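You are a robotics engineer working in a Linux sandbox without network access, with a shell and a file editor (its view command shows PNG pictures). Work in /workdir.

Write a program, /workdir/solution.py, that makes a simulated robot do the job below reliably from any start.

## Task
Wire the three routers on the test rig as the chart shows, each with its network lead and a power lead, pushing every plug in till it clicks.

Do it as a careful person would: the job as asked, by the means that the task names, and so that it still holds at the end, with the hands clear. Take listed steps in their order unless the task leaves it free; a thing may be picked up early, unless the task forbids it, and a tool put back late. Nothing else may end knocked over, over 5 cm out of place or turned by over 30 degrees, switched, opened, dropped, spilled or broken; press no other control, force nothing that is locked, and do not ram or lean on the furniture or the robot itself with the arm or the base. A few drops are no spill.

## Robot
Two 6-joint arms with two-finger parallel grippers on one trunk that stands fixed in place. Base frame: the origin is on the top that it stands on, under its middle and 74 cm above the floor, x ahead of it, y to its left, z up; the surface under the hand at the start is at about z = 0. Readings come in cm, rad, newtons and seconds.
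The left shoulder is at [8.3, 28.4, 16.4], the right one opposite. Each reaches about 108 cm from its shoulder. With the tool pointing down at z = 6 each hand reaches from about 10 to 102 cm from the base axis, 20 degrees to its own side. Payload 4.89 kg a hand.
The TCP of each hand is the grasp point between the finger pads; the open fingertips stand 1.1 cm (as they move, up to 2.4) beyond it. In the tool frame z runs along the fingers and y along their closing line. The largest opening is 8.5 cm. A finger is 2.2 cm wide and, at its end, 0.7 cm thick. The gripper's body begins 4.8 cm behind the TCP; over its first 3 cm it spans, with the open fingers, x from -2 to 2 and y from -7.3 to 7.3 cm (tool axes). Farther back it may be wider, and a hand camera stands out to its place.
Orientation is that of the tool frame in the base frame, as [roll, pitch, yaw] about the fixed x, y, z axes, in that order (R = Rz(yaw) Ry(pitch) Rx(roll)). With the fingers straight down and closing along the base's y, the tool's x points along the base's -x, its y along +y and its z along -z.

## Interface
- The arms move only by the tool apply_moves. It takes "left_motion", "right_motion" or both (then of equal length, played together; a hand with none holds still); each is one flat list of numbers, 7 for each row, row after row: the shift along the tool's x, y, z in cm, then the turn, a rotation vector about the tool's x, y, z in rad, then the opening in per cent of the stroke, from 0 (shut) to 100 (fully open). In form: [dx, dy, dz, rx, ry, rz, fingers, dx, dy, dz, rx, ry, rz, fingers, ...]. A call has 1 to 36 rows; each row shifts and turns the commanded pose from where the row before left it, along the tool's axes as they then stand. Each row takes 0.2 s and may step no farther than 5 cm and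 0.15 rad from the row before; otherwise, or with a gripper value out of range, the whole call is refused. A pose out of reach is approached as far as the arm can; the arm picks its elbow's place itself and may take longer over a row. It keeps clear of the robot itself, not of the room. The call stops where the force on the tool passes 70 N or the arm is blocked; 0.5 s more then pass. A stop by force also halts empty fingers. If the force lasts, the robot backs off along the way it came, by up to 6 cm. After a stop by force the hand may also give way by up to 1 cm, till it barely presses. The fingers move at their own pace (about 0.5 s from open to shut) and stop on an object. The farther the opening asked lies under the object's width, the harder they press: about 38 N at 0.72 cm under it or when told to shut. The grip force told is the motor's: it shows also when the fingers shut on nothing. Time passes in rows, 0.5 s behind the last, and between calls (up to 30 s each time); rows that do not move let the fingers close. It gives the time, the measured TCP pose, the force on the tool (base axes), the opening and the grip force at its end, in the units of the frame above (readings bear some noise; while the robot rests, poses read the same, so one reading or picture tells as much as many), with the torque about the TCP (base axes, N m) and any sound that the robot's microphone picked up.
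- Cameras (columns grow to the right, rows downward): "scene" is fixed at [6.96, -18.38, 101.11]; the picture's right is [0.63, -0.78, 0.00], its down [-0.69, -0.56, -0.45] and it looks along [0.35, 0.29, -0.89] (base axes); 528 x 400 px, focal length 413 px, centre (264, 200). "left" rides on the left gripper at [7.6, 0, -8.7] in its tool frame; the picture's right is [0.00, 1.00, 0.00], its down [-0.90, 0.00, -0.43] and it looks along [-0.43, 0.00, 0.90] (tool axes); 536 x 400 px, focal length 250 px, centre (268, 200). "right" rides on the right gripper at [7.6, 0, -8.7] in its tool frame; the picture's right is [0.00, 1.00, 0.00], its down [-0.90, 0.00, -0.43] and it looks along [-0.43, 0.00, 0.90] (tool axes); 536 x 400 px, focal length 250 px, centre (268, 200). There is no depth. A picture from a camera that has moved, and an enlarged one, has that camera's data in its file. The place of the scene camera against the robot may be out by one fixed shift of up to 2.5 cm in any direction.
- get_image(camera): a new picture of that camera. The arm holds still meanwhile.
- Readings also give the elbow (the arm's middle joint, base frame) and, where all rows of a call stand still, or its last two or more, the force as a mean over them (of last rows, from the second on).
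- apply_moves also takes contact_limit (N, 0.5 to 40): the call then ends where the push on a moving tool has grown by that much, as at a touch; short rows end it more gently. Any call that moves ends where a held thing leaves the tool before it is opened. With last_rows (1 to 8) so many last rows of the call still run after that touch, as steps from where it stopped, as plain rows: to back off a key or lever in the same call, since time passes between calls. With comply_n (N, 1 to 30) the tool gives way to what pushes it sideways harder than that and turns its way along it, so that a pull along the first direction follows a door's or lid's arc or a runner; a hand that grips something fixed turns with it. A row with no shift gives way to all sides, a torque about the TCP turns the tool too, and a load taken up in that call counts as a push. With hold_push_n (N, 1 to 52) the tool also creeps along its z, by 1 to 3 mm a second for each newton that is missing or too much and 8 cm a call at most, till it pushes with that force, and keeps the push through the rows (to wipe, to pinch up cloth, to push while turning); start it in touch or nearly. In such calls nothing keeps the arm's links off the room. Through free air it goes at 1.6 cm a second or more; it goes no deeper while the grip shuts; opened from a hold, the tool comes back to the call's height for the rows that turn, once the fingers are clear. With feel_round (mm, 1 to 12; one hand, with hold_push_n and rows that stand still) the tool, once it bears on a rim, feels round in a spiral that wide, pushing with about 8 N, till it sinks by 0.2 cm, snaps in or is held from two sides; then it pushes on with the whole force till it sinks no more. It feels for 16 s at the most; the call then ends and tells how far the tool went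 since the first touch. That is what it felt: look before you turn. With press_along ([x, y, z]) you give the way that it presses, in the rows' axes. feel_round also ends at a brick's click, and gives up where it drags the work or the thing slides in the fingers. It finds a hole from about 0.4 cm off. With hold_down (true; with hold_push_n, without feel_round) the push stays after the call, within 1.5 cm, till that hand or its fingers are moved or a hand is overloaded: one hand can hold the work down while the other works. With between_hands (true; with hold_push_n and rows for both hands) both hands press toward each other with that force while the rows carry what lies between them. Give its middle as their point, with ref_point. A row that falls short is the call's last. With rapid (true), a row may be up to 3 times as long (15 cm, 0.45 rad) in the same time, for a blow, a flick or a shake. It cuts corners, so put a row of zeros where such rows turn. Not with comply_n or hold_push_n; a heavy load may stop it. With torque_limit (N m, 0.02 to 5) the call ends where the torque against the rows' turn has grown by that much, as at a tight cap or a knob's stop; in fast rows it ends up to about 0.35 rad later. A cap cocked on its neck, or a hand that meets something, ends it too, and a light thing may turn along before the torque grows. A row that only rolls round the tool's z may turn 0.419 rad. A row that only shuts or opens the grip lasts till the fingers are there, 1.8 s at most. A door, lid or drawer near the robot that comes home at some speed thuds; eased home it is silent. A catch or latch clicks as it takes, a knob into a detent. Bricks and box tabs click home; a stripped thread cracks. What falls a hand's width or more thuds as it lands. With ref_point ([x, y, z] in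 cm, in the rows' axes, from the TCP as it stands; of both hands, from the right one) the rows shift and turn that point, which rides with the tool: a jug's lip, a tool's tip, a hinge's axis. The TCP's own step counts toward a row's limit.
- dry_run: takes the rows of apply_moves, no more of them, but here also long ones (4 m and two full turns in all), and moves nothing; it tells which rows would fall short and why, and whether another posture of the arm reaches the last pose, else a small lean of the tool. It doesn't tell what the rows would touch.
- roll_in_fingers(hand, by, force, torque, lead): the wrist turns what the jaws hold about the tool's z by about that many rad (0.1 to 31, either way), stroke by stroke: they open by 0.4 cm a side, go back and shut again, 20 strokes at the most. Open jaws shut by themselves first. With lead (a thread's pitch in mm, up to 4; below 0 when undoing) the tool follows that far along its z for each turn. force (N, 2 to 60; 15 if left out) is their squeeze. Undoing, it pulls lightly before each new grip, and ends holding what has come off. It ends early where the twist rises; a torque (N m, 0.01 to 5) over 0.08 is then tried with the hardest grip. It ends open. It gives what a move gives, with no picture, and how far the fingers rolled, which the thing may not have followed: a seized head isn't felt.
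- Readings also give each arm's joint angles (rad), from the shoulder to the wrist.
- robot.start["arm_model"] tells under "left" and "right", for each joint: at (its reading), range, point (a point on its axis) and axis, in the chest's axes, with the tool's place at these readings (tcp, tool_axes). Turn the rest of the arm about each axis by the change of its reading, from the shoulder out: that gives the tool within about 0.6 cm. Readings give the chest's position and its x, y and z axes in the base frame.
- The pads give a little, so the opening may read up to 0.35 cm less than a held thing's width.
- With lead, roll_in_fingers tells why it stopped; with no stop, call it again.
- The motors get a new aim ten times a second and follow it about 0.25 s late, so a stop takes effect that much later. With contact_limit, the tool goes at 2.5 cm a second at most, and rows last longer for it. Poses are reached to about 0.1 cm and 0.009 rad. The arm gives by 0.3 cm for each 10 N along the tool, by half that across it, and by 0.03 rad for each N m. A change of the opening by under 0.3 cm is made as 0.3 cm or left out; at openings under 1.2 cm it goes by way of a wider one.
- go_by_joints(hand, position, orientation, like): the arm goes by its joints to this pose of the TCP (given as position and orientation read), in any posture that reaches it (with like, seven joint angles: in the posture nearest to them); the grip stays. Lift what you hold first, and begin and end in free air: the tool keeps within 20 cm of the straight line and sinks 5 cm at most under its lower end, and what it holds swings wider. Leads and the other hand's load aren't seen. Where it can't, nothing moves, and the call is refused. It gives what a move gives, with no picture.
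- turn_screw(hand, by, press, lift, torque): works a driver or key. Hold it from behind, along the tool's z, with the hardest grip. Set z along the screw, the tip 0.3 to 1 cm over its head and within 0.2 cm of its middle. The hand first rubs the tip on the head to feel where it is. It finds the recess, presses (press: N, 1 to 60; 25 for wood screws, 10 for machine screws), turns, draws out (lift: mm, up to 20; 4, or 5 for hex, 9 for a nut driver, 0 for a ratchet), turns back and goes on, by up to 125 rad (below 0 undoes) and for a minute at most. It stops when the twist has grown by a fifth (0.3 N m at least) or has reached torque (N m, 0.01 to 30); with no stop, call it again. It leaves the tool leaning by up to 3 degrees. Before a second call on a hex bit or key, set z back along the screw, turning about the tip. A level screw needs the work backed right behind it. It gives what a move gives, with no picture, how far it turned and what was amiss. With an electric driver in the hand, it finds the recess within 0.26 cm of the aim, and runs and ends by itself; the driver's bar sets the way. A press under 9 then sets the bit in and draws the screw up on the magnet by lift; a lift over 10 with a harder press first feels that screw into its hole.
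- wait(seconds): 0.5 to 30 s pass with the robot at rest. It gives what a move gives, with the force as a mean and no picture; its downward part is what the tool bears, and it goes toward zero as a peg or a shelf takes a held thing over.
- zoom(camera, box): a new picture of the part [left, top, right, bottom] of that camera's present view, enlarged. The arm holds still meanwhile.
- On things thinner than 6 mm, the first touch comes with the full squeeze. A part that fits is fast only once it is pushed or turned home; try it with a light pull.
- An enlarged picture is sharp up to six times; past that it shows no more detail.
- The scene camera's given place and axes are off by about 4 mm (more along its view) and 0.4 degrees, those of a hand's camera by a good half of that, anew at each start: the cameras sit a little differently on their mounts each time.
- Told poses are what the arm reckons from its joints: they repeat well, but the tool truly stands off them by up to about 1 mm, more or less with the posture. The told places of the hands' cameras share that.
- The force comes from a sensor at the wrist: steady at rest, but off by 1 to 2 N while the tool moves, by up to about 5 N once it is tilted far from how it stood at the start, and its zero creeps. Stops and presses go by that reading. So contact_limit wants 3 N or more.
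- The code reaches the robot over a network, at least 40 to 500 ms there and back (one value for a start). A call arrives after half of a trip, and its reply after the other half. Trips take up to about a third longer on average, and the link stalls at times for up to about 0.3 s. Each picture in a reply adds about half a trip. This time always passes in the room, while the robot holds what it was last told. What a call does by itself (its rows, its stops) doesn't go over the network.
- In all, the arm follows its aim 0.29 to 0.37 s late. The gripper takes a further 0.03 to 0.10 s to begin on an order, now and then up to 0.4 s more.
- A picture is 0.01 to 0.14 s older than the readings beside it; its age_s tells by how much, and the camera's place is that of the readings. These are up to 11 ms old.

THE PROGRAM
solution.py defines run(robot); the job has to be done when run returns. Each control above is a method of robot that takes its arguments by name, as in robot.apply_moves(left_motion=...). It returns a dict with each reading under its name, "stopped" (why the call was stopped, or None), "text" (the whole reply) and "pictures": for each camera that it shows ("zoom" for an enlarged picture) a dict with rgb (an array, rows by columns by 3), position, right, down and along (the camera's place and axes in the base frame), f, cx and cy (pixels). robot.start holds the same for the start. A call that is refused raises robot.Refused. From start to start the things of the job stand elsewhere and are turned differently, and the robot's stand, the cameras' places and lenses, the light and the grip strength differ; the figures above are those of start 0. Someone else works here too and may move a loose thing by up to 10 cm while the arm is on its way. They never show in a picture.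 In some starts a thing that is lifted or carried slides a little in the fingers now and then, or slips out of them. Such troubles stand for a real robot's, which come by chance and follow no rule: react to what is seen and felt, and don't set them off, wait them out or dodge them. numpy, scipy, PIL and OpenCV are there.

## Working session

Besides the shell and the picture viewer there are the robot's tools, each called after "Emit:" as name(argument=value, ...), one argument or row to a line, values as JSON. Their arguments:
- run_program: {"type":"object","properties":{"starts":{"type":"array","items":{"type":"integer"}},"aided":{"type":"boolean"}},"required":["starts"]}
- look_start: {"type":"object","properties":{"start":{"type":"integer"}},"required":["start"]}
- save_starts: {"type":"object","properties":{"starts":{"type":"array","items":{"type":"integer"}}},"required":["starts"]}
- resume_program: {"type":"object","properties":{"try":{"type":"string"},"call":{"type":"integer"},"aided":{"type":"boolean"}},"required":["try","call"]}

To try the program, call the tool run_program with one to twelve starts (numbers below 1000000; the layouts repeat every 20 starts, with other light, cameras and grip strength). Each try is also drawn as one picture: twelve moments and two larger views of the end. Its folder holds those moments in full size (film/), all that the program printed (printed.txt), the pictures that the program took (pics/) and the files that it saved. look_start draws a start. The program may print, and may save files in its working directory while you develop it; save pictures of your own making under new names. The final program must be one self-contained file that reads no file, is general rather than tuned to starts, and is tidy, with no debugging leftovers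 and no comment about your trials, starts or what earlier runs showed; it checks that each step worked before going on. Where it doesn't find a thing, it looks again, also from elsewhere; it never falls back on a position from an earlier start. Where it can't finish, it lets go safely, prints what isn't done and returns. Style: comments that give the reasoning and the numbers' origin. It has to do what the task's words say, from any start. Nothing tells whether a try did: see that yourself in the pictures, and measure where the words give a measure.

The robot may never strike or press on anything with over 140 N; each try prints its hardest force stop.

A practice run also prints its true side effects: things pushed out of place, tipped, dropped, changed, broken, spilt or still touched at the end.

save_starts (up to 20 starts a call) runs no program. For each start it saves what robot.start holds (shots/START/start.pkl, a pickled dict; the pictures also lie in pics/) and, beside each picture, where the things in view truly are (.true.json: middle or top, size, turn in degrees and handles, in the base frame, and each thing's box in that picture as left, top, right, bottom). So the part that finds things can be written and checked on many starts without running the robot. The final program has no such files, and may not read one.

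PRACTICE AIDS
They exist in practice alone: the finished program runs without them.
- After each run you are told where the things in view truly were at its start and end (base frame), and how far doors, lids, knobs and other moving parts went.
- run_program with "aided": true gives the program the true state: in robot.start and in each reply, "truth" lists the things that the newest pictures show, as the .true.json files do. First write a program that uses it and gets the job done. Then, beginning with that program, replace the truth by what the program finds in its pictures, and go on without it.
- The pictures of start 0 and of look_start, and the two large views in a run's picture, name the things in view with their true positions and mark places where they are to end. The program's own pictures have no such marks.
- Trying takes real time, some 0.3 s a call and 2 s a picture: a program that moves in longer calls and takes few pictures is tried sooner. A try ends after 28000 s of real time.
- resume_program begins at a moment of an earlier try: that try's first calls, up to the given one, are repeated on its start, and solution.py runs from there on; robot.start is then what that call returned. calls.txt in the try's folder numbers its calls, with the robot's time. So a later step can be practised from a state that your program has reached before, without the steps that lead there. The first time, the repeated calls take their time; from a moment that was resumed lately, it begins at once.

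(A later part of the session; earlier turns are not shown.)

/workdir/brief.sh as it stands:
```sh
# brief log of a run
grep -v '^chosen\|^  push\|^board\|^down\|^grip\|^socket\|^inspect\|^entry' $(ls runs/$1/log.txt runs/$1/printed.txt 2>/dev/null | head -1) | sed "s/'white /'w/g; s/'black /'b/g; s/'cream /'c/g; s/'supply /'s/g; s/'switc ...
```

```bash
cd /workdir && sed -n 421,800p src/d_job.py
```

```text
                                        [-8.5, 36.0, LYING_HEIGHT]))
            if pull > 3.5 and distance(at, stuck.seen.at) > length + 2.5:
                yield handle, Pose(at, bearing(at - stuck.seen.at)), 1.2

    def clearances(self, first):
        """A plug that would hook this lead's loop from below is moved out beyond it first."""
        if first.other.plugged:
            return
        depth = first.loop_depth()
        closed = max(self.ends.index(first), self.ends.index(first.other))
        for end in self.ends[closed + 1:]:
            if end.plugged or not end.found:
                continue
            x, y, _ = self.rig.local(end.seen.at)
            crosses = any((SOCKETS[leg.socket] - y) * (SOCKETS[leg.socket] - SOCKETS[end.socket]) < 0
                          for leg in (first, first.other))
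            if crosses and x > 1.0 - depth:
                yield from self.hauls(end)
                at = self.rig.world([-depth - 3.5, y, LYING_HEIGHT])
                yield end, Pose(at, end.seen.yaw), 0.4

    def make_room(self, first):
        """Move one plug for the sake of what is to come; False if there is no need or no way."""
        for end, wanted, insistence in itertools.chain(self.clearances(first), self.hauls(first)):
            if end.shifts >= 4:
                continue
            choice = self.choose(end, LEANS[:5], lambda grip, held: self.way(grip, wanted * held.inverse()))
            log("make room", end.socket, self.rig.local(wanted.at), wanted.yaw, bool(choice))
            if choice:
                end.shifts += 1
                hand, plug, lean = choice
                held = self.pick(hand, end, plug, lean)
                if held:
                    self.lay_down(hand, end, held, wanted, insistence)
                return True
        return False

    # ------------------------------------------------------------ towing a plug by its cord
    def cord_of(self, end):
        """Points along the cord, from this end on, and how plainly each shows."""
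        if end.found:
            return self.plan.trace(end.colour, end.seen, end.cord - 3.0)
        other = end.other
        if not (other.plugged or other.found):
            return np.zeros((0, 3)), np.zeros(0)
        start = seated_pose(self.rig, other.socket) if other.plugged else other.seen
        path, shown = self.plan.trace(end.colour, start, end.cord - 1.0)
        return path[::-1], shown[::-1]

    def tows(self, end):
        """Ways to tow a plug to a better place, the best first: hand, pinch and where to pull to."""
        path, shown = self.cord_of(end)
        if len(path) == 0:
            return []
        crowding = self.plan.crowding(spared=path[:1] + np.vstack(
            [np.outer([6, 3], path[0] - path[1]), path - path[0]]))
        plug = path[0] + RELIEF_END * unit(path[0] - path[2])
        turns, pulls = (a.ravel() for a in np.meshgrid(np.arange(-1.2, 1.3, 0.3), np.arange(5, 22, 2)))
        finger_room = np.array([(x, y * side, 0) for x in np.linspace(-2.4, 2.4, 9)
                                for y in (0.7, 1.0, 1.3, 1.6) for side in (-1, 1)])
        ways = []
        for i in range(3, len(path) - 10, 2):
            pinch = Pose(path[i], bearing(path[i - 2] - path[i + 2]))
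            if (shown[i - 2:i + 3].mean() < 0.4 or self.rig.local(pinch.at)[0] > -5.0
                    or beyond_board(self.rig, pinch.at) > -0.5):
                continue
            yaws = pinch.yaw + turns
            goals = pinch.at - pulls[:, None] * heading(yaws)
            # The plug trails after the fingers as on a string.
            trail = unit(plug - goals)
            spots = goals + distance(plug, pinch.at) * trail
            costs = (self.spot_costs(end, spots, bearing(trail), crowding)
                     + 0.03 * pulls + 0.4 * np.abs(turns) + 0.02 * i
                     + 20 * self.plan.clutter(pinch.world(finger_room)[None]).mean()
                     + 2 * (shown[:i] < 0.15).mean() * end.found
                     + 3 * sum(distance(pinch.at, at) < 2.5 for at in self.poor_pinches)
                     + 100 * ((self.rig.local(goals)[:, 0] > -6.0) | (beyond_board(self.rig, goals) > 0))
                     + 100 * ~self.within_cord(end, goals, end.cord - 0.7 * i - 2.0))
            for hand in self.hands:
                total = costs + self.shortfall(hand, pinch.at) + self.shortfall(hand, goals)
                k = total.argmin()
                ways.append((total[k], hand, pinch, Pose(goals[k], yaws[k])))
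        return [way[1:] for way in sorted(ways, key=lambda way: way[0]) if way[0] < 50]

    def tow(self, end):
        """Draw a plug out by its cord: it lies too near an arm's base, or under another cord."""
        for hand, pinch, goal in self.tows(end)[:8]:
            half_turns = np.pi * np.round(pinch.yaw / np.pi)    # a cord is the same either way round
            down = Pose(np.r_[pinch.at[:2], BOARD_TOP + FINGER_TIP], pinch.yaw - half_turns)
            there = Pose(np.r_[goal.at[:2], down.at[2]], goal.yaw - half_turns)
            lifted = [pose.shifted(2.5 * UP) for pose in (down, there)]    # over lying plugs
            if self.take(hand).reaches(down.raised(TRAVEL_HEIGHT), down, *lifted):
                break
        else:
            end.balks, end.seen, self.doubts = 0, None, []      # the plug itself is sought afresh
            return
        log("TOW", end.socket, hand.side, self.rig.local(down.at), down.yaw, "->", self.rig.local(there.at), there.yaw)
        hand.opening = 1.9
        if hand.travel(down.raised(11.5)) and hand.move(down.shifted(0.7 * UP), contact_limit=TOUCH):
            hand.move(down.shifted(0.05 * UP), shift=0.15, contact_limit=TOUCH)
            hand.open_to(0.0)
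        log("  pinch", hand.pose.at - down.at, hand.width, hand.force)
        start, towed = hand.pose, False
        if 0.1 < hand.width < 0.45:     # one cord, squeezed, and no more
            end.stirred = end.other.stirred = True
            towed = hand.move(*lifted, there.shifted(0.6 * UP), contact_limit=SNAG)
            self.tugged |= not towed
            log("  towed", hand.pose.at - there.at, hand.width, hand.force, hand.stopped)
            if end.seen is not None:
                end.seen = end.seen.shifted(0.8 * (hand.pose.at - start.at) * [1, 1, 0])
            end.balks = 0
        if not towed:
            self.poor_pinches.append(pinch.at)
        self.let_go(hand, max(hand.width, 0.6) + 1.0)

    # ------------------------------------------------------------ plugging in
    def measure_held(self, hand, end, held, tip_ahead):
        near = hand.pose * held
        silhouette = Silhouette(hand.look(near.at, 3.0), self.rig, end.colour, near, dimmest=0.8)
        return held_pose(silhouette, held, tip_ahead)

    @staticmethod
    def can_go_home(held):
        """Held like this, would the plug be home before the fingers meet the box?"""
        seated = Pose(np.array([-BODY_HALF_LENGTH, 0.0, 0.0])) * held.inverse()
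        edge = seated.world([[FINGER_HALF_WIDTH, 0, z - FINGER_TIP] for z in (0.0, 3.6)])
        return edge[:, 0].max() < -0.05 and seated.pitch < 0.42

    def find_socket(self, hand, end):
        """Correct the rig's place by this socket or, if it is too dark, by the nearest spare one.

        A socket shows within 0.2 cm of its place unless the rig has been moved. Only once the rig
        has been looked at again is the search widened, or it might take a neighbour for it.
        """
        spare = min((name for name in SOCKETS if name not in ORDER),
                    key=lambda name: abs(SOCKETS[name] - SOCKETS[end.socket]))
        for socket in (end.socket, spare):
            view = hand.look(socket_at(self.rig, socket), 3.5)
            for reach in (0.35, 0.8)[:end.tries]:
                pixel = socket_pixel(view, self.rig, socket, reach)
                if pixel is not None:
                    ray = view.axes @ np.r_[(pixel - view.centre) / view.f, 1.0]
                    seen = view.at + ray * (SOCKET_HEIGHT - view.at[2]) / ray[2]
                    log("socket", socket, seen - socket_at(self.rig, socket))
                    self.rig = self.rig.shifted(seen - socket_at(self.rig, socket))
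                    return True
            log("SOCKET not seen", socket)
        return False

    def depth(self, hand, end, held):
        """How far the held plug's tip is beyond the front of the box."""
        return self.rig.local((hand.pose * held).world([end.kind.tip, 0, 0]))[0]

    def nudge(self, hand, forward):
        """Push on, and give way to a load from the side, on which a plug would bind."""
        _, *aside = hand.force @ self.rig.axes
        by = [forward] + [GIVE / 2 * beyond_noise(load, 2.5) for load in aside]
        hand.play(hand.rows([hand.pose.shifted(self.rig.axes @ by)]))

    def push_home(self, hand, end, held):
        """Raise the push in small steps till the plug clicks.

        A plug that is 2 degrees out of line wedges, so one that resists is rocked up and down
        about its nose rather than pushed harder.
        """
        nose = held * Pose(np.array([end.kind.tip - 0.4, 0.0, 0.0]))
        tilts = [0.04, -0.08, 0.12, -0.16, 0.08]
        start = self.depth(hand, end, held)
        for _ in range(30):
            push, depth = -hand.force @ self.rig.axes[:, 0], self.depth(hand, end, held)
            if (hand.snapped or not self.holds(hand, end) or depth > start + 1.4
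                    or (push > 13 and depth < ENTERED) or (push > HARDEST and not tilts)):
                break
            if push > CLICK and tilts:
                rocked = hand.pose * nose * Pose(np.zeros(3), 0.0, tilts.pop(0)) * nose.inverse()
                hand.play(hand.rows([rocked], turn=0.02))
            else:
                self.nudge(hand, 0.25 if push < 8 else 0.1)
            log("  push", self.depth(hand, end, held), hand.force, hand.pose.pitch, hand.snapped)
        # Ease off, or the arm would spring forward when it lets go.
        self.nudge(hand, GIVE * (hand.force @ self.rig.axes[:, 0]))
        return hand.snapped

    def release(self, hand, end):
        """Let go of a plug in its socket; the switch leaves less room between its plugs."""
        self.let_go(hand, end.kind.width + (0.4 if "switch" in end.socket else 0.7))

    def insert(self, hand, end, gripped):
        """Carry the held plug to its socket and plug it in; failing that, lay it down again."""
        held, tip_ahead = gripped, None
        if not self.carry(hand, end, held, self.before_socket(end, held, CHECK_GAP)):
            return
        for attempt in range(3):
            if not self.holds(hand, end):
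                break
            held = self.measure_held(hand, end, gripped, tip_ahead)
            if not (self.can_go_home(held)
                    and hand.move(self.before_socket(end, held, 2.0), contact_limit=SNAG)):
                log("BADLY held or stopped", hand.stopped)
                break
            # A socket that does not show has been moved, unless a new survey has borne it out.
            if not self.find_socket(hand, end) and end.tries < 2:
                break
            for gap in (1.1, 0.5):
                hand.move(self.before_socket(end, held, gap), contact_limit=TOUCH)
            hand.snapped = False
            hand.move(self.before_socket(end, held, BODY_HALF_LENGTH - end.kind.tip), shift=0.1,
                      contact_limit=11.0)
            touched = self.depth(hand, end, held)
            log("entry", touched, hand.force, self.rig.local((hand.pose * held).world([end.kind.tip, 0, 0])) - [0, SOCKETS[end.socket], SOCKET_HEIGHT], hand.width)
            if attempt > 0 and touched < ENTERED and self.holds(hand, end):
                hand.play(hand.still(3), hold_push_n=12, feel_round=6, press_along=[-1, 0, 0])
                log("FELT", self.depth(hand, end, held), hand.force, hand.snapped, hand.stopped)
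            if self.push_home(hand, end, held):
                log("PLUGGED", end.socket, self.depth(hand, end, held), hand.force)
                self.release(hand, end)
                end.plugged = True
                return
            log("NO CLICK")
            if touched < -0.05:     # the tip met the box early, so it stands out farther than it looked
                tip_ahead = gripped.local(held.world([end.kind.tip, 0, 0]))[0] - touched + 0.15
            hand.move(self.before_socket(end, held, 0.5), shift=0.3)
            hand.move(self.before_socket(end, held, CHECK_GAP), contact_limit=SNAG)
        else:
            end.jams += 1
        if self.holds(hand, end):
            self.lay_down(hand, end, held)
        else:
            self.set_down(hand, end, held)

    # ------------------------------------------------------------ checking the work
    def hand_for(self, plug):
        return self.take(self.left if plug.at[1] > 0 else self.right)

    def grip_seated(self, hand, end, plug):
        hand.opening = end.kind.width + 0.5
        grip = grip_on(plug, 0.0)
        return self.grip(hand, end, plug, grip) if hand.travel(grip.raised(12.0)) else None

    def inspect(self, end):
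        """See that a plug is still home, as a later lead may have tugged at it."""
        seated = seated_pose(self.rig, end.socket)
        hand = self.hand_for(seated)
        hand.opening = STROKE
        hand.travel(self.rig * Pose(np.array([-4.0, SOCKETS[end.socket], 14.0]), 0.0, -0.2))
        view = hand.look(seated.at, 3.0)
        silhouette = Silhouette(view, self.rig, end.colour, seated, dimmest=0.8)
        plug = max((seated.shifted(-out * self.rig.axes[:, 0]) for out in np.arange(-0.3, 1.3, 0.05)),
                   key=silhouette.score)
        log("inspect", end.socket, seated.local(plug.at)[0], silhouette.score(plug), silhouette.score(seated), silhouette.share(plug))
        if silhouette.share(plug) < 0.5:
            if socket_pixel(view, self.rig, end.socket, 0.4) is not None:   # it has come out
                end.plugged, end.stirred, end.other.stirred = False, True, True
                end.seen = seated.shifted(-3.0 * (self.rig.axes[:, 0] + UP))
        elif seated.local(plug.at)[0] < -0.3:     # the last 0.4 cm is the click
            held = self.grip_seated(hand, end, plug)
            if held:
                hand.snapped = False
                self.push_home(hand, end, held)
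                self.release(hand, end)

    def inspect_all(self):
        self.map_board()
        for end in sorted(self.ends, key=lambda end: SOCKETS[end.socket]):
            if end.plugged:
                self.inspect(end)
        self.tugged = False

    def crossed_plugs(self):
        """Two black plugs that are in each other's sockets, going by their cords; or None."""
        ends = [end for end in self.ends if end.colour == "black"]
        links = self.joined("black", ends[0].cord, [seated_pose(self.rig, end.socket) for end in ends])
        rightly = [links[i, ends.index(end.other)] > 0 for i, end in enumerate(ends)]
        for i, j in np.argwhere(links == 1):
            if not (rightly[i] or rightly[j]):
                return ends[j], ends[i].other
        return None

    def unplug(self, end, rightful):
        """Pull the plug out of this end's socket and lay it down as the other end's."""
        seated = seated_pose(self.rig, end.socket)
        hand = self.hand_for(seated)
        held = self.grip_seated(hand, end, seated)
        if held:
            hand.move(self.before_socket(end, held, CHECK_GAP), shift=0.3)
            end.plugged = False
            self.lay_down(hand, rightful, held)
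        return bool(held)

    def check_wiring(self):
        """The black leads look alike, so their cords are followed once more; a fault has to
        show from two viewpoints before any plug is pulled."""
        self.crossed = self.crossed_plugs()
        if self.crossed:
            self.map_board(variant=2)
            self.crossed = self.crossed_plugs()
        log("WIRING", self.crossed and [end.socket for end in self.crossed])
        if self.crossed and all(end.tries < PATIENCE for end in self.crossed):
            if self.unplug(*self.crossed):
                self.map_board()
                self.unplug(*self.crossed[::-1])

    # ------------------------------------------------------------ one step after another
    def advance(self, end):
        """Look the board over and do the next thing that brings this end nearer its socket."""
        self.survey(end.tries if end.balks else 0)
        log("survey", end.socket, end.tries, end.balks, {e.socket: (*self.rig.local(e.seen.at)[:2].round(1).tolist(), round(np.degrees(e.seen.yaw))) if e.found else None for e in self.ends if not e.plugged})
        if self.make_room(end):
            return
        end.tries += 1
        if not end.found and not end.balks:
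            end.balks = 1
            return

        def to_socket(grip, held):
            return [*self.way(grip, self.before_socket(end, held, CHECK_GAP)),
                    self.before_socket(end, held, -2.0)]

        # A grip that does not get to the socket serves to lay the plug where a better one does.
        choice = end.found and end.balks < 2 and (self.choose(end, LEANS[:4], to_socket)
                                                  or self.choose(end, LEANS, lambda grip, held: []))
        if not choice:
            self.tow(end)
            return
        hand, plug, lean = choice
        held = self.pick(hand, end, plug, lean)
        if held and self.can_go_home(held) and hand.reaches(*to_socket(hand.pose, held)):
            self.insert(hand, end, held)
        elif held:
            self.lay_down(hand, end, held)

    def waiting(self):
        return [end for end in self.ends if not end.plugged and end.tries < MOST_TRIES]

    def wire(self):
        while self.waiting():
            self.advance(min(self.waiting(), key=lambda end: end.tries // PATIENCE))
            if self.tugged or not self.waiting():
                self.inspect_all()
            if all(end.plugged for end in self.ends):
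                self.check_wiring()

    def withdraw(self):
        """Set down whatever is still held, and take both hands clear."""
        for hand in (self.active, self.other(self.active)):
            if hand.opening == 0:
                low = BOARD_TOP + FINGER_TIP + PLUG_HEIGHT - GRIP_DEPTH
                hand.move(hand.pose.shifted((low - hand.pose.at[2]) * UP), shift=0.3, contact_limit=TOUCH)
                self.let_go(hand, hand.width + 0.7)
            hand.park()


def log(*things):
    def short(t):
        if isinstance(t, (float, np.floating)):
            return f"{t:.2f}"
        if isinstance(t, np.ndarray) or (isinstance(t, list) and t and isinstance(t[0], float)):
            return "[" + " ".join(f"{v:.2f}" for v in t) + "]"
        return str(t)
    with open('log.txt', 'a') as file:
        print(*map(short, things), file=file)


def run(robot):
    job = Job(robot)
    try:
        job.get_ready()
        job.wire()
    except (Unfinished, robot.Refused) as trouble:
        print("Stopped early:", trouble)
    job.withdraw()
    loose = [end.socket for end in job.ends if not end.plugged]
    if loose:
        print("Not plugged in:", ", ".join(loose))
    elif job.crossed:
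        print("In each other's sockets:", ", ".join(end.socket for end in job.crossed))
    else:
        print("All twelve plugs are home.")
```

Emit:
run_program(
  starts=[133,153,173,206,208,200,218,201,211,215,212,214],
)

```text
start 133: the program ran to its end; ended at 1199 s after 659 calls; force stops 0; side effects: none; picture: runs/037_start133/film.png
truly, at the start (base frame, cm): yellow network lead middle [33.0, 0.1, 1.7]; yellow network plug middle [33.2, -17.1, 2.0], turned -179.0 degrees; green network lead middle [30.0, -19.9, 1.7]; green network plug middle [29.8, -1.1, 2.0], turned 1.0 degrees; green network plug middle [30.2, -38.6, 2.0], turned -179.0 degrees; red network lead middle [26.8, -12.9, 1.7]; red network plug middle [27.0, -42.7, 2.0], turned -179.0 degrees; black power lead middle [23.4, -7.9, 1.6]; black power plug middle [23.7, -34.0, 2.0], turned -179.0 degrees; black power lead middle [20.3, -18.0, 1.6]; black power plug middle [20.6, -44.1, 2.0], turned -179.0 degrees; black power lead middle [17.3, -11.0, 1.6]; black power plug middle [17.5, -37.1, 2.0], turned -179.0 degrees; wiring chart middle [60.9, -11.0, 14.8], turned -89.0 degrees; router test rig middle [33.5, -12.9, 4.1], turned -89.0 degrees
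truly, at the end (base frame, cm): yellow network lead middle [29.4, 11.6, 3.2]; yellow network plug middle [38.3, 17.1, 4.8], turned -92.0 degrees; yellow network plug middle [38.4, 5.8, 4.8], turned -89.0 degrees; green network lead middle [29.2, -5.5, 3.1]; green network plug middle [38.4, 3.1, 4.8], turned -91.0 degrees; green network plug middle [38.6, -14.0, 4.8], turned -90.0 degrees; red network lead middle [28.1, -21.1, 2.7]; red network plug middle [38.4, 0.2, 4.8], turned -88.0 degrees; red network plug middle [38.8, -42.9, 4.8], turned -92.0 degrees; black power lead middle [28.6, -6.3, 3.1]; black power plug middle [38.1, 12.4, 4.8], turned -88.0 degrees; black power plug middle [38.5, -25.1, 4.8], turned -91.0 degrees; black power lead middle [25.1, -23.6, 2.8]; black power plug middle [38.4, -18.5, 4.8], turned -90.0 degrees; black power plug middle [38.5, -28.3, 4.8], turned -90.0 degrees; black power lead middle [25.4, -39.8, 2.8]
All twelve plugs are home.

start 153: the program ran to its end; ended at 1318 s after 646 calls; force stops 0; side effects: none; picture: runs/037_start153/film.png
truly, at the start (base frame, cm): yellow network lead middle [33.0, 0.1, 1.7]; yellow network plug middle [32.9, 17.4, 2.0], turned 1.0 degrees; yellow network plug middle [33.2, -17.1, 2.0], turned -179.0 degrees; green network lead middle [30.0, -19.9, 1.7]; green network plug middle [29.8, -1.1, 2.0], turned 1.0 degrees; green network plug middle [30.2, -38.6, 2.0], turned -179.0 degrees; red network lead middle [26.8, -12.9, 1.7]; red network plug middle [26.5, 16.8, 2.0], turned 1.0 degrees; red network plug middle [27.0, -42.7, 2.0], turned -179.0 degrees; black power lead middle [23.4, -7.9, 1.6]; black power plug middle [23.3, 18.1, 2.0], turned 1.0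 degrees; black power plug middle [23.7, -34.0, 2.0], turned -179.0 degrees; black power lead middle [20.3, -18.0, 1.6]; black power plug middle [20.1, 8.1, 2.0], turned 1.0 degrees; black power plug middle [20.6, -44.1, 2.0], turned -179.0 degrees; black power lead middle [17.3, -11.0, 1.6]
truly, at the end (base frame, cm): yellow network lead middle [29.4, 11.6, 3.2]; yellow network plug middle [38.3, 17.0, 4.8], turned -92.0 degrees; yellow network plug middle [38.3, 5.8, 4.8], turned -87.0 degrees; green network lead middle [29.2, -5.7, 3.1]; green network plug middle [38.4, 3.1, 4.8], turned -90.0 degrees; green network plug middle [38.5, -14.0, 4.8], turned -89.0 degrees; red network lead middle [28.3, -21.1, 2.8]; red network plug middle [38.4, 0.2, 4.8], turned -88.0 degrees; red network plug middle [38.8, -43.0, 4.8], turned -91.0 degrees; black power lead middle [28.6, -6.2, 3.1]; black power plug middle [38.2, 12.5, 4.8], turned -89.0 degrees; black power plug middle [38.4, -25.1, 4.8], turned -91.0 degrees; black power lead middle [25.1, -23.6, 2.8]; black power plug middle [38.4, -18.5, 4.8], turned -90.0 degrees; black power plug middle [38.5, -28.3, 4.8], turned -90.0 degrees; black power lead middle [25.3, -39.8, 2.7]
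All twelve plugs are home.

start 173: the program ran to its end; ended at 1138 s after 652 calls; force stops 0; side effects: none; picture: runs/037_start173/film.png
truly, at the start (base frame, cm): yellow network lead middle [33.0, 0.1, 1.7]; yellow network plug middle [32.9, 17.4, 2.0], turned 1.0 degrees; yellow network plug middle [33.2, -17.1, 2.0], turned -179.0 degrees; green network lead middle [30.0, -19.9, 1.7]; green network plug middle [29.8, -1.1, 2.0], turned 1.0 degrees; green network plug middle [30.2, -38.6, 2.0], turned -179.0 degrees; red network lead middle [26.8, -12.9, 1.7]; red network plug middle [26.5, 16.8, 2.0], turned 1.0 degrees; red network plug middle [27.0, -42.7, 2.0], turned -179.0 degrees; black power lead middle [23.4, -7.9, 1.6]; black power plug middle [23.3, 18.1, 2.0], turned 1.0 degrees; black power plug middle [23.7, -34.0, 2.0], turned -179.0 degrees; black power lead middle [20.3, -18.0, 1.6]; black power plug middle [20.1, 8.1, 2.0], turned 1.0 degrees; black power plug middle [20.6, -44.1, 2.0], turned -179.0 degrees; black power lead middle [17.3, -11.0, 1.6]
truly, at the end (base frame, cm): yellow network lead middle [29.4, 11.5, 3.2]; yellow network plug middle [38.3, 17.0, 4.8], turned -90.0 degrees; yellow network plug middle [38.4, 5.9, 4.8], turned -89.0 degrees; green network lead middle [29.3, -5.7, 3.1]; green network plug middle [38.4, 3.1, 4.8], turned -90.0 degrees; green network plug middle [38.6, -14.0, 4.8], turned -89.0 degrees; red network lead middle [28.4, -20.9, 2.8]; red network plug middle [38.4, 0.2, 4.8], turned -88.0 degrees; red network plug middle [38.7, -43.0, 4.8], turned -91.0 degrees; black power lead middle [28.6, -6.3, 3.1]; black power plug middle [38.2, 12.4, 4.8], turned -88.0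 degrees; black power plug middle [38.5, -25.1, 4.8], turned -90.0 degrees; black power lead middle [25.0, -23.6, 2.8]; black power plug middle [38.4, -18.5, 4.8], turned -89.0 degrees; black power plug middle [38.4, -28.3, 4.8], turned -90.0 degrees; black power lead middle [25.3, -39.9, 2.8]
All twelve plugs are home.

start 206: the program ran to its end; ended at 974 s after 507 calls; force stops 0; side effects: none; picture: runs/037_start206/film.png
truly, at the start (base frame, cm): yellow network lead middle [38.4, -1.2, 1.7]; yellow network plug middle [38.4, 16.0, 2.0], turned 0.0 degrees; yellow network plug middle [38.4, -18.5, 2.0], turned -180.0 degrees; green network lead middle [35.2, -21.2, 1.7]; green network plug middle [35.2, -2.5, 2.0], turned 0.0 degrees; green network plug middle [35.2, -40.0, 2.0], turned -180.0 degrees; red network lead middle [32.0, -14.2, 1.7]; red network plug middle [32.0, 15.5, 2.0], turned 0.0 degrees; red network plug middle [32.0, -44.0, 2.0], turned -180.0 degrees; black power lead middle [28.8, -9.2, 1.6]; black power plug middle [28.8, 16.8, 2.0], turned 0.0 degrees; black power plug middle [28.8, -35.3, 2.0], turned -180.0 degrees; black power lead middle [25.6, -19.2, 1.6]; black power plug middle [25.6, 6.8, 2.0], turned 0.0 degrees; black power plug middle [25.6, -45.3, 2.0], turned -180.0 degrees; black power lead middle [22.6, -12.2, 1.6]
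truly, at the end (base frame, cm): yellow network lead middle [34.8, 10.3, 3.2]; yellow network plug middle [43.7, 15.6, 4.8], turned -93.0 degrees; yellow network plug middle [43.8, 4.4, 4.8], turned -88.0 degrees; green network lead middle [34.6, -6.9, 3.1]; green network plug middle [43.8, 1.7, 4.8], turned -90.0 degrees; green network plug middle [43.8, -15.4, 4.8], turned -90.0 degrees; red network lead middle [33.2, -22.6, 2.8]; red network plug middle [43.9, -1.2, 4.8], turned -89.0 degrees; red network plug middle [43.8, -44.4, 4.8], turned -91.0 degrees; black power lead middle [33.9, -7.7, 2.9]; black power plug middle [43.6, 11.0, 4.8], turned -89.0 degrees; black power plug middle [43.7, -26.5, 4.8], turned -91.0 degrees; black power lead middle [30.3, -25.0, 2.7]; black power plug middle [43.7, -19.9, 4.8], turned -90.0 degrees; black power plug middle [43.6, -29.7, 4.8], turned -90.0 degrees; black power lead middle [30.4, -41.2, 2.8]
All twelve plugs are home.

start 208: the program ran to its end; ended at 1060 s after 521 calls; force stops 0; side effects: none; picture: runs/037_start208/film.png
truly, at the start (base frame, cm): yellow network lead middle [38.5, 4.0, 1.7]; yellow network plug middle [38.1, -13.3, 2.0], turned 179.0 degrees; green network lead middle [34.9, -16.0, 1.7]; green network plug middle [35.2, 2.8, 2.0], turned -1.0 degrees; green network plug middle [34.4, -34.7, 2.0], turned 179.0 degrees; red network lead middle [31.8, -8.9, 1.7]; red network plug middle [31.2, -38.7, 2.0], turned 179.0 degrees; black power lead middle [28.6, -3.8, 1.6]; black power plug middle [28.1, -29.9, 2.0], turned 179.0 degrees; black power lead middle [25.2, -13.8, 1.6]; black power plug middle [24.7, -39.8, 2.0], turned 179.0 degrees; black power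 lead middle [22.4, -6.7, 1.6]; black power plug middle [21.9, -32.8, 2.0], turned 179.0 degrees; wiring chart middle [66.6, -13.7, 14.8], turned -91.0 degrees; router test rig middle [38.6, -9.0, 4.1], turned -91.0 degrees
truly, at the end (base frame, cm): yellow network lead middle [35.1, 15.6, 3.2]; yellow network plug middle [44.1, 20.7, 4.8], turned -94.0 degrees; yellow network plug middle [43.9, 9.5, 4.8], turned -90.0 degrees; green network lead middle [34.5, -1.5, 3.2]; green network plug middle [43.9, 6.8, 4.8], turned -93.0 degrees; green network plug middle [43.5, -10.4, 4.8], turned -91.0 degrees; red network lead middle [32.6, -17.1, 2.8]; red network plug middle [43.8, 3.9, 4.8], turned -90.0 degrees; red network plug middle [43.0, -39.3, 4.8], turned -94.0 degrees; black power lead middle [33.8, -2.3, 2.9]; black power plug middle [43.9, 16.1, 4.8], turned -90.0 degrees; black power plug middle [43.1, -21.4, 4.8], turned -93.0 degrees; black power lead middle [29.8, -19.7, 2.8]; black power plug middle [43.3, -14.8, 4.8], turned -91.0 degrees; black power plug middle [43.1, -24.6, 4.8], turned -92.0 degrees; black power lead middle [29.6, -35.8, 2.8]
All twelve plugs are home.

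start 200: the program ran to its end; ended at 957 s after 479 calls; force stops 0; side effects: none; picture: runs/037_start200/film.png
truly, at the start (base frame, cm): yellow network lead middle [38.4, 18.8, 1.7]; yellow network plug middle [38.4, 36.0, 2.0], turned 0.0 degrees; yellow network plug middle [38.4, 1.5, 2.0], turned -180.0 degrees; green network lead middle [35.2, -1.3, 1.7]; green network plug middle [35.2, 17.5, 2.0], turned 0.0 degrees; green network plug middle [35.2, -20.0, 2.0], turned -180.0 degrees; red network lead middle [32.0, 5.7, 1.7]; red network plug middle [32.0, 35.5, 2.0], turned 0.0 degrees; red network plug middle [32.0, -24.0, 2.0], turned -180.0 degrees; black power lead middle [28.7, 10.8, 1.6]; black power plug middle [28.8, 36.8, 2.0], turned 0.0 degrees; black power plug middle [28.8, -15.3, 2.0], turned 180.0 degrees; black power lead middle [25.5, 0.7, 1.6]; black power plug middle [25.6, 26.8, 2.0], turned 0.0 degrees; black power plug middle [25.6, -25.3, 2.0], turned 180.0 degrees; black power lead middle [22.6, 7.8, 1.6]
truly, at the end (base frame, cm): yellow network lead middle [34.8, 30.3, 3.2]; yellow network plug middle [43.8, 35.6, 4.8], turned -92.0 degrees; yellow network plug middle [43.8, 24.4, 4.8], turned -89.0 degrees; green network lead middle [34.5, 13.2, 3.2]; green network plug middle [43.8, 21.7, 4.8], turned -92.0 degrees; green network plug middle [43.8, 4.6, 4.8], turned -90.0 degrees; red network lead middle [33.0, -2.5, 2.8]; red network plug middle [43.7, 18.8, 4.8], turned -88.0 degrees; red network plug middle [43.8, -24.4, 4.8], turned -91.0 degrees; black power lead middle [33.9, 12.3, 2.9]; black power plug middle [43.6, 31.0, 4.8], turned -89.0 degrees; black power plug middle [43.7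, -6.5, 4.8], turned -91.0 degrees; black power lead middle [30.3, -5.3, 2.8]; black power plug middle [43.6, 0.1, 4.8], turned -90.0 degrees; black power plug middle [43.7, -9.8, 4.8], turned -90.0 degrees; black power lead middle [30.4, -21.1, 2.7]
All twelve plugs are home.

start 218: the program ran to its end; ended at 977 s after 506 calls; force stops 0; side effects: none; picture: runs/037_start218/film.png
truly, at the start (base frame, cm): yellow network lead middle [37.8, 19.2, 1.7]; yellow network plug middle [37.8, 36.4, 2.0], turned 0.0 degrees; yellow network plug middle [37.8, 1.9, 2.0], turned -180.0 degrees; green network lead middle [34.6, -0.8, 1.7]; green network plug middle [34.6, 17.9, 2.0], turned 0.0 degrees; green network plug middle [34.6, -19.6, 2.0], turned -180.0 degrees; red network lead middle [31.4, 6.2, 1.7]; red network plug middle [31.4, 35.9, 2.0], turned 0.0 degrees; red network plug middle [31.4, -23.6, 2.0], turned -180.0 degrees; black power lead middle [28.1, 11.2, 1.6]; black power plug middle [28.2, 37.2, 2.0], turned 0.0 degrees; black power plug middle [28.2, -14.9, 2.0], turned -180.0 degrees; black power lead middle [24.9, 1.2, 1.6]; black power plug middle [25.0, 27.2, 2.0], turned 0.0 degrees; black power plug middle [25.0, -24.9, 2.0], turned -180.0 degrees; black power lead middle [22.0, 8.2, 1.6]
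truly, at the end (base frame, cm): yellow network lead middle [34.2, 30.7, 3.2]; yellow network plug middle [43.1, 36.0, 4.8], turned -92.0 degrees; yellow network plug middle [43.2, 24.8, 4.8], turned -89.0 degrees; green network lead middle [34.0, 13.3, 3.1]; green network plug middle [43.1, 22.1, 4.8], turned -90.0 degrees; green network plug middle [43.2, 4.9, 4.8], turned -89.0 degrees; red network lead middle [32.4, -2.0, 2.8]; red network plug middle [43.2, 19.2, 4.8], turned -89.0 degrees; red network plug middle [43.2, -23.9, 4.8], turned -93.0 degrees; black power lead middle [33.3, 12.7, 3.0]; black power plug middle [43.0, 31.4, 4.8], turned -89.0 degrees; black power plug middle [43.1, -6.1, 4.8], turned -91.0 degrees; black power lead middle [29.6, -4.8, 2.8]; black power plug middle [43.0, 0.5, 4.8], turned -90.0 degrees; black power plug middle [43.0, -9.3, 4.8], turned -90.0 degrees; black power lead middle [29.8, -20.7, 2.8]
All twelve plugs are home.

start 201: the program ran to its end; ended at 1076 s after 572 calls; force stops 0; side effects: none; picture: runs/037_start201/film.png
truly, at the start (base frame, cm): yellow network lead middle [33.5, 9.9, 1.7]; yellow network plug middle [33.8, 27.2, 2.0], turned -1.0 degrees; yellow network plug middle [33.1, -7.3, 2.0], turned 179.0 degrees; green network lead middle [29.9, -10.0, 1.7]; green network plug middle [30.3, 8.7, 2.0], turned -1.0 degrees; green network plug middle [29.5, -28.8, 2.0], turned 179.0 degrees; red network lead middle [26.9, -3.0, 1.7]; red network plug middle [27.4, 26.8, 2.0], turned -1.0 degrees; red network plug middle [26.2, -32.7, 2.0], turned 179.0 degrees; black power lead middle [23.7, 2.1, 1.6]; black power plug middle [24.3, 28.2, 2.0], turned -1.0 degrees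; black power plug middle [23.2, -24.0, 2.0], turned 179.0 degrees; black power lead middle [20.3, -7.8, 1.6]; black power plug middle [20.9, 18.2, 2.0], turned -1.0 degrees; black power plug middle [19.8, -33.9, 2.0], turned 179.0 degrees; black power lead middle [17.5, -0.8, 1.6]
truly, at the end (base frame, cm): yellow network lead middle [30.1, 21.4, 3.2]; yellow network plug middle [39.2, 26.6, 4.8], turned -92.0 degrees; yellow network plug middle [39.0, 15.5, 4.8], turned -91.0 degrees; green network lead middle [29.5, 4.2, 3.1]; green network plug middle [39.0, 12.7, 4.8], turned -91.0 degrees; green network plug middle [38.6, -4.4, 4.8], turned -91.0 degrees; red network lead middle [27.8, -11.3, 2.8]; red network plug middle [38.9, 9.8, 4.8], turned -90.0 degrees; red network plug middle [38.0, -33.3, 4.8], turned -94.0 degrees; black power lead middle [28.9, 3.6, 3.2]; black power plug middle [39.0, 22.1, 4.8], turned -90.0 degrees; black power plug middle [38.2, -15.5, 4.7], turned -92.0 degrees; black power lead middle [24.9, -13.7, 2.8]; black power plug middle [38.4, -8.9, 4.7], turned -91.0 degrees; black power plug middle [38.1, -18.7, 4.8], turned -92.0 degrees; black power lead middle [24.7, -29.8, 2.7]
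All twelve plugs are home.

start 211: the program ran to its end; ended at 1179 s after 579 calls; force stops 0; side effects: none; picture: runs/037_start211/film.png
truly, at the start (base frame, cm): yellow network lead middle [33.3, 8.7, 1.7]; yellow network plug middle [33.4, 26.0, 2.0], turned -1.0 degrees; yellow network plug middle [33.1, -8.5, 2.0], turned 179.0 degrees; green network lead middle [29.9, -11.2, 1.7]; green network plug middle [30.1, 7.5, 2.0], turned -1.0 degrees; green network plug middle [29.7, -30.0, 2.0], turned 179.0 degrees; red network lead middle [26.8, -4.2, 1.7]; red network plug middle [27.0, 25.6, 2.0], turned -1.0 degrees; red network plug middle [26.5, -34.0, 2.0], turned 179.0 degrees; black power lead middle [23.5, 0.8, 1.6]; black power plug middle [23.9, 26.9, 2.0], turned -1.0 degrees; black power plug middle [23.3, -25.2, 2.0], turned 179.0 degrees; black power lead middle [20.2, -9.1, 1.6]; black power plug middle [20.6, 16.9, 2.0], turned -1.0 degrees; black power plug middle [20.0, -35.2, 2.0], turned 179.0 degrees; black power lead middle [17.4, -2.1, 1.6]
truly, at the end (base frame, cm): yellow network lead middle [29.8, 20.4, 3.2]; yellow network plug middle [38.9, 25.6, 4.8], turned -93.0 degrees; yellow network plug middle [38.8, 14.3, 4.8], turned -90.0 degrees; green network lead middle [29.4, 3.2, 3.1]; green network plug middle [38.8, 11.6, 4.8], turned -92.0 degrees; green network plug middle [38.5, -5.5, 4.8], turned -91.0 degrees; red network lead middle [27.8, -12.5, 2.8]; red network plug middle [38.7, 8.7, 4.8], turned -90.0 degrees; red network plug middle [38.3, -34.5, 4.8], turned -92.0 degrees; black power lead middle [28.7, 2.4, 2.9]; black power plug middle [38.6, 20.9, 4.8], turned -89.0 degrees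; black power plug middle [38.2, -16.6, 4.8], turned -92.0 degrees; black power lead middle [24.9, -15.2, 2.8]; black power plug middle [38.3, -10.0, 4.8], turned -90.0 degrees; black power plug middle [38.2, -19.8, 4.8], turned -91.0 degrees; black power lead middle [24.9, -31.1, 2.7]
All twelve plugs are home.

start 215: the program ran to its end; ended at 1168 s after 579 calls; force stops 0; side effects: none; picture: runs/037_start215/film.png
truly, at the start (base frame, cm): yellow network lead middle [32.8, 9.5, 1.7]; yellow network plug middle [32.9, 26.8, 2.0], turned 0.0 degrees; yellow network plug middle [32.7, -7.7, 2.0], turned 180.0 degrees; green network lead middle [29.5, -10.5, 1.7]; green network plug middle [29.6, 8.3, 2.0], turned 0.0 degrees; green network plug middle [29.4, -29.2, 2.0], turned 180.0 degrees; red network lead middle [26.3, -3.4, 1.7]; red network plug middle [26.5, 26.3, 2.0], turned 0.0 degrees; red network plug middle [26.2, -33.2, 2.0], turned 180.0 degrees; black power lead middle [23.1, 1.6, 1.6]; black power plug middle [23.3, 27.7, 2.0], turned 0.0 degrees; black power plug middle [23.0, -24.5, 2.0], turned 180.0 degrees; black power lead middle [19.8, -8.4, 1.6]; black power plug middle [20.0, 17.7, 2.0], turned 0.0 degrees; black power plug middle [19.8, -34.5, 2.0], turned 180.0 degrees; black power lead middle [16.9, -1.4, 1.6]
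truly, at the end (base frame, cm): yellow network lead middle [29.3, 21.0, 3.2]; yellow network plug middle [38.3, 26.3, 4.8], turned -91.0 degrees; yellow network plug middle [38.2, 15.2, 4.8], turned -89.0 degrees; green network lead middle [29.0, 3.9, 3.1]; green network plug middle [38.2, 12.4, 4.8], turned -92.0 degrees; green network plug middle [38.2, -4.7, 4.8], turned -90.0 degrees; red network lead middle [27.2, -11.7, 2.7]; red network plug middle [38.1, 9.5, 4.8], turned -87.0 degrees; red network plug middle [37.9, -33.6, 4.8], turned -93.0 degrees; black power lead middle [28.3, 3.1, 2.9]; black power plug middle [38.1, 21.8, 4.8], turned -89.0 degrees; black power plug middle [37.9, -15.7, 4.8], turned -92.0 degrees; black power lead middle [24.6, -14.3, 2.8]; black power plug middle [37.9, -9.2, 4.8], turned -90.0 degrees; black power plug middle [37.9, -19.0, 4.8], turned -90.0 degrees; black power lead middle [24.5, -30.3, 2.7]
All twelve plugs are home.

start 212: the program ran to its end; ended at 995 s after 562 calls; force stops 0; side effects: none; picture: runs/037_start212/film.png
truly, at the start (base frame, cm): yellow network lead middle [33.4, 8.8, 1.7]; yellow network plug middle [33.4, 26.0, 2.0], turned 0.0 degrees; yellow network plug middle [33.4, -8.5, 2.0], turned -180.0 degrees; green network lead middle [30.2, -11.3, 1.7]; green network plug middle [30.2, 7.5, 2.0], turned 0.0 degrees; green network plug middle [30.2, -30.0, 2.0], turned -180.0 degrees; red network lead middle [27.0, -4.3, 1.7]; red network plug middle [27.0, 25.5, 2.0], turned 0.0 degrees; red network plug middle [27.0, -34.0, 2.0], turned -180.0 degrees; black power lead middle [23.7, 0.8, 1.6]; black power plug middle [23.8, 26.8, 2.0], turned 0.0 degrees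; black power plug middle [23.8, -25.3, 2.0], turned 180.0 degrees; black power lead middle [20.5, -9.3, 1.6]; black power plug middle [20.6, 16.8, 2.0], turned 0.0 degrees; black power plug middle [20.6, -35.3, 2.0], turned 180.0 degrees; black power lead middle [17.6, -2.2, 1.6]
truly, at the end (base frame, cm): yellow network lead middle [29.8, 20.3, 3.2]; yellow network plug middle [38.7, 25.6, 4.8], turned -93.0 degrees; yellow network plug middle [38.9, 14.4, 4.8], turned -89.0 degrees; green network lead middle [29.6, 3.2, 3.1]; green network plug middle [38.8, 11.7, 4.8], turned -91.0 degrees; green network plug middle [38.8, -5.4, 4.8], turned -90.0 degrees; red network lead middle [28.2, -12.4, 2.8]; red network plug middle [38.7, 8.8, 4.8], turned -89.0 degrees; red network plug middle [38.7, -34.4, 4.8], turned -92.0 degrees; black power lead middle [28.9, 2.3, 2.9]; black power plug middle [38.7, 21.0, 4.8], turned -89.0 degrees; black power plug middle [38.7, -16.5, 4.8], turned -91.0 degrees; black power lead middle [25.3, -15.2, 2.8]; black power plug middle [38.6, -9.9, 4.8], turned -90.0 degrees; black power plug middle [38.7, -19.7, 4.8], turned -90.0 degrees; black power lead middle [25.4, -31.2, 2.7]
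All twelve plugs are home.

start 214: the program ran to its end; ended at 1268 s after 598 calls; force stops 0; side effects: none; picture: runs/037_start214/film.png
truly, at the start (base frame, cm): yellow network lead middle [33.4, 8.8, 1.7]; yellow network plug middle [33.4, 26.0, 2.0], turned 0.0 degrees; yellow network plug middle [33.4, -8.5, 2.0], turned -180.0 degrees; green network lead middle [30.2, -11.3, 1.7]; green network plug middle [30.2, 7.5, 2.0], turned 0.0 degrees; green network plug middle [30.2, -30.0, 2.0], turned -180.0 degrees; red network lead middle [27.0, -4.3, 1.7]; red network plug middle [27.0, 25.5, 2.0], turned 0.0 degrees; red network plug middle [27.0, -34.0, 2.0], turned -180.0 degrees; black power lead middle [23.7, 0.8, 1.6]; black power plug middle [23.8, 26.8, 2.0], turned 0.0 degrees; black power plug middle [23.8, -25.3, 2.0], turned 180.0 degrees; black power lead middle [20.5, -9.3, 1.6]; black power plug middle [20.6, 16.8, 2.0], turned 0.0 degrees; black power plug middle [20.6, -35.3, 2.0], turned 180.0 degrees; black power lead middle [17.6, -2.2, 1.6]
truly, at the end (base frame, cm): yellow network lead middle [29.8, 20.3, 3.2]; yellow network plug middle [38.8, 25.6, 4.8], turned -93.0 degrees; yellow network plug middle [38.9, 14.4, 4.8], turned -89.0 degrees; green network lead middle [29.6, 3.0, 3.1]; green network plug middle [38.8, 11.7, 4.8], turned -91.0 degrees; green network plug middle [38.8, -5.5, 4.8], turned -90.0 degrees; red network lead middle [28.0, -12.8, 2.8]; red network plug middle [38.8, 8.8, 4.8], turned -87.0 degrees; red network plug middle [38.7, -34.4, 4.8], turned -92.0 degrees; black power lead middle [29.0, 2.3, 3.3]; black power plug middle [38.7, 21.0, 4.8], turned -89.0 degrees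; black power plug middle [38.6, -16.5, 4.8], turned -91.0 degrees; black power lead middle [25.3, -14.9, 2.8]; black power plug middle [38.7, -10.0, 4.8], turned -90.0 degrees; black power plug middle [38.6, -19.7, 4.8], turned -90.0 degrees; black power lead middle [25.4, -31.2, 2.8]
All twelve plugs are home.
```

```bash
cd /workdir && cat odd.sh && sh odd.sh 037 170 | head -90
```

```text
for d in runs/$1_start*; do r=$(basename $d); echo "== $r $(grep -c '^survey' $d/log.txt) surveys; $(tail -1 $d/printed.txt)"; sh brief.sh $r ${2:-150} | grep  'UNWIND\|TOW\|CARRY\|NO CLICK\|SOCKET\|BADLY\|FELT\|roll -\?0.[1-9]'; grep '^down' $d/log.txt | awk '$4+0>0.3' | cut -c1-70; grep '^grip' $d/log.txt | awk '$2<1.1||$2>1.6||($2>1.3&&$2<1.4)'; grep 'raw held' $d/log.txt | tr -d '[]' | awk '$3>.25||$3<-.25||$5>.15||$5<-.15||$6>.15||$6<-.1'; grep '^inspect' $d/log.txt | awk '$4<-.2'; done
== 037_start133 20 surveys; All twelve plugs are home.
== 037_start153 20 surveys; All twelve plugs are home.
== 037_start173 20 surveys; All twelve plugs are home.
== 037_start200 13 surveys; All twelve plugs are home.
== 037_start201 16 surveys; All twelve plugs are home.
NO CLICK
   raw held 0.11 0.04 -0.20 0.04
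== 037_start206 15 surveys; All twelve plugs are home.
== 037_start208 15 surveys; All twelve plugs are home.
== 037_start211 17 surveys; All twelve plugs are home.
== 037_start212 16 surveys; All twelve plugs are home.
CARRY ended stopped in row 6 (left hand):the held thing left the tool; the commanded pose is now the measured one 0.00 [0.10 -0.10 -0.60] [-16.93 26.44 11.41] 1.57
== 037_start214 18 surveys; All twelve plugs are home.
TOW supply B right [-19.40 -16.40 3.80] -1.57 -> [-19.41 -9.40 3.80] -1.57
== 037_start215 17 surveys; All twelve plugs are home.
== 037_start218 14 surveys; All twelve plugs are home.
NO CLICK
```

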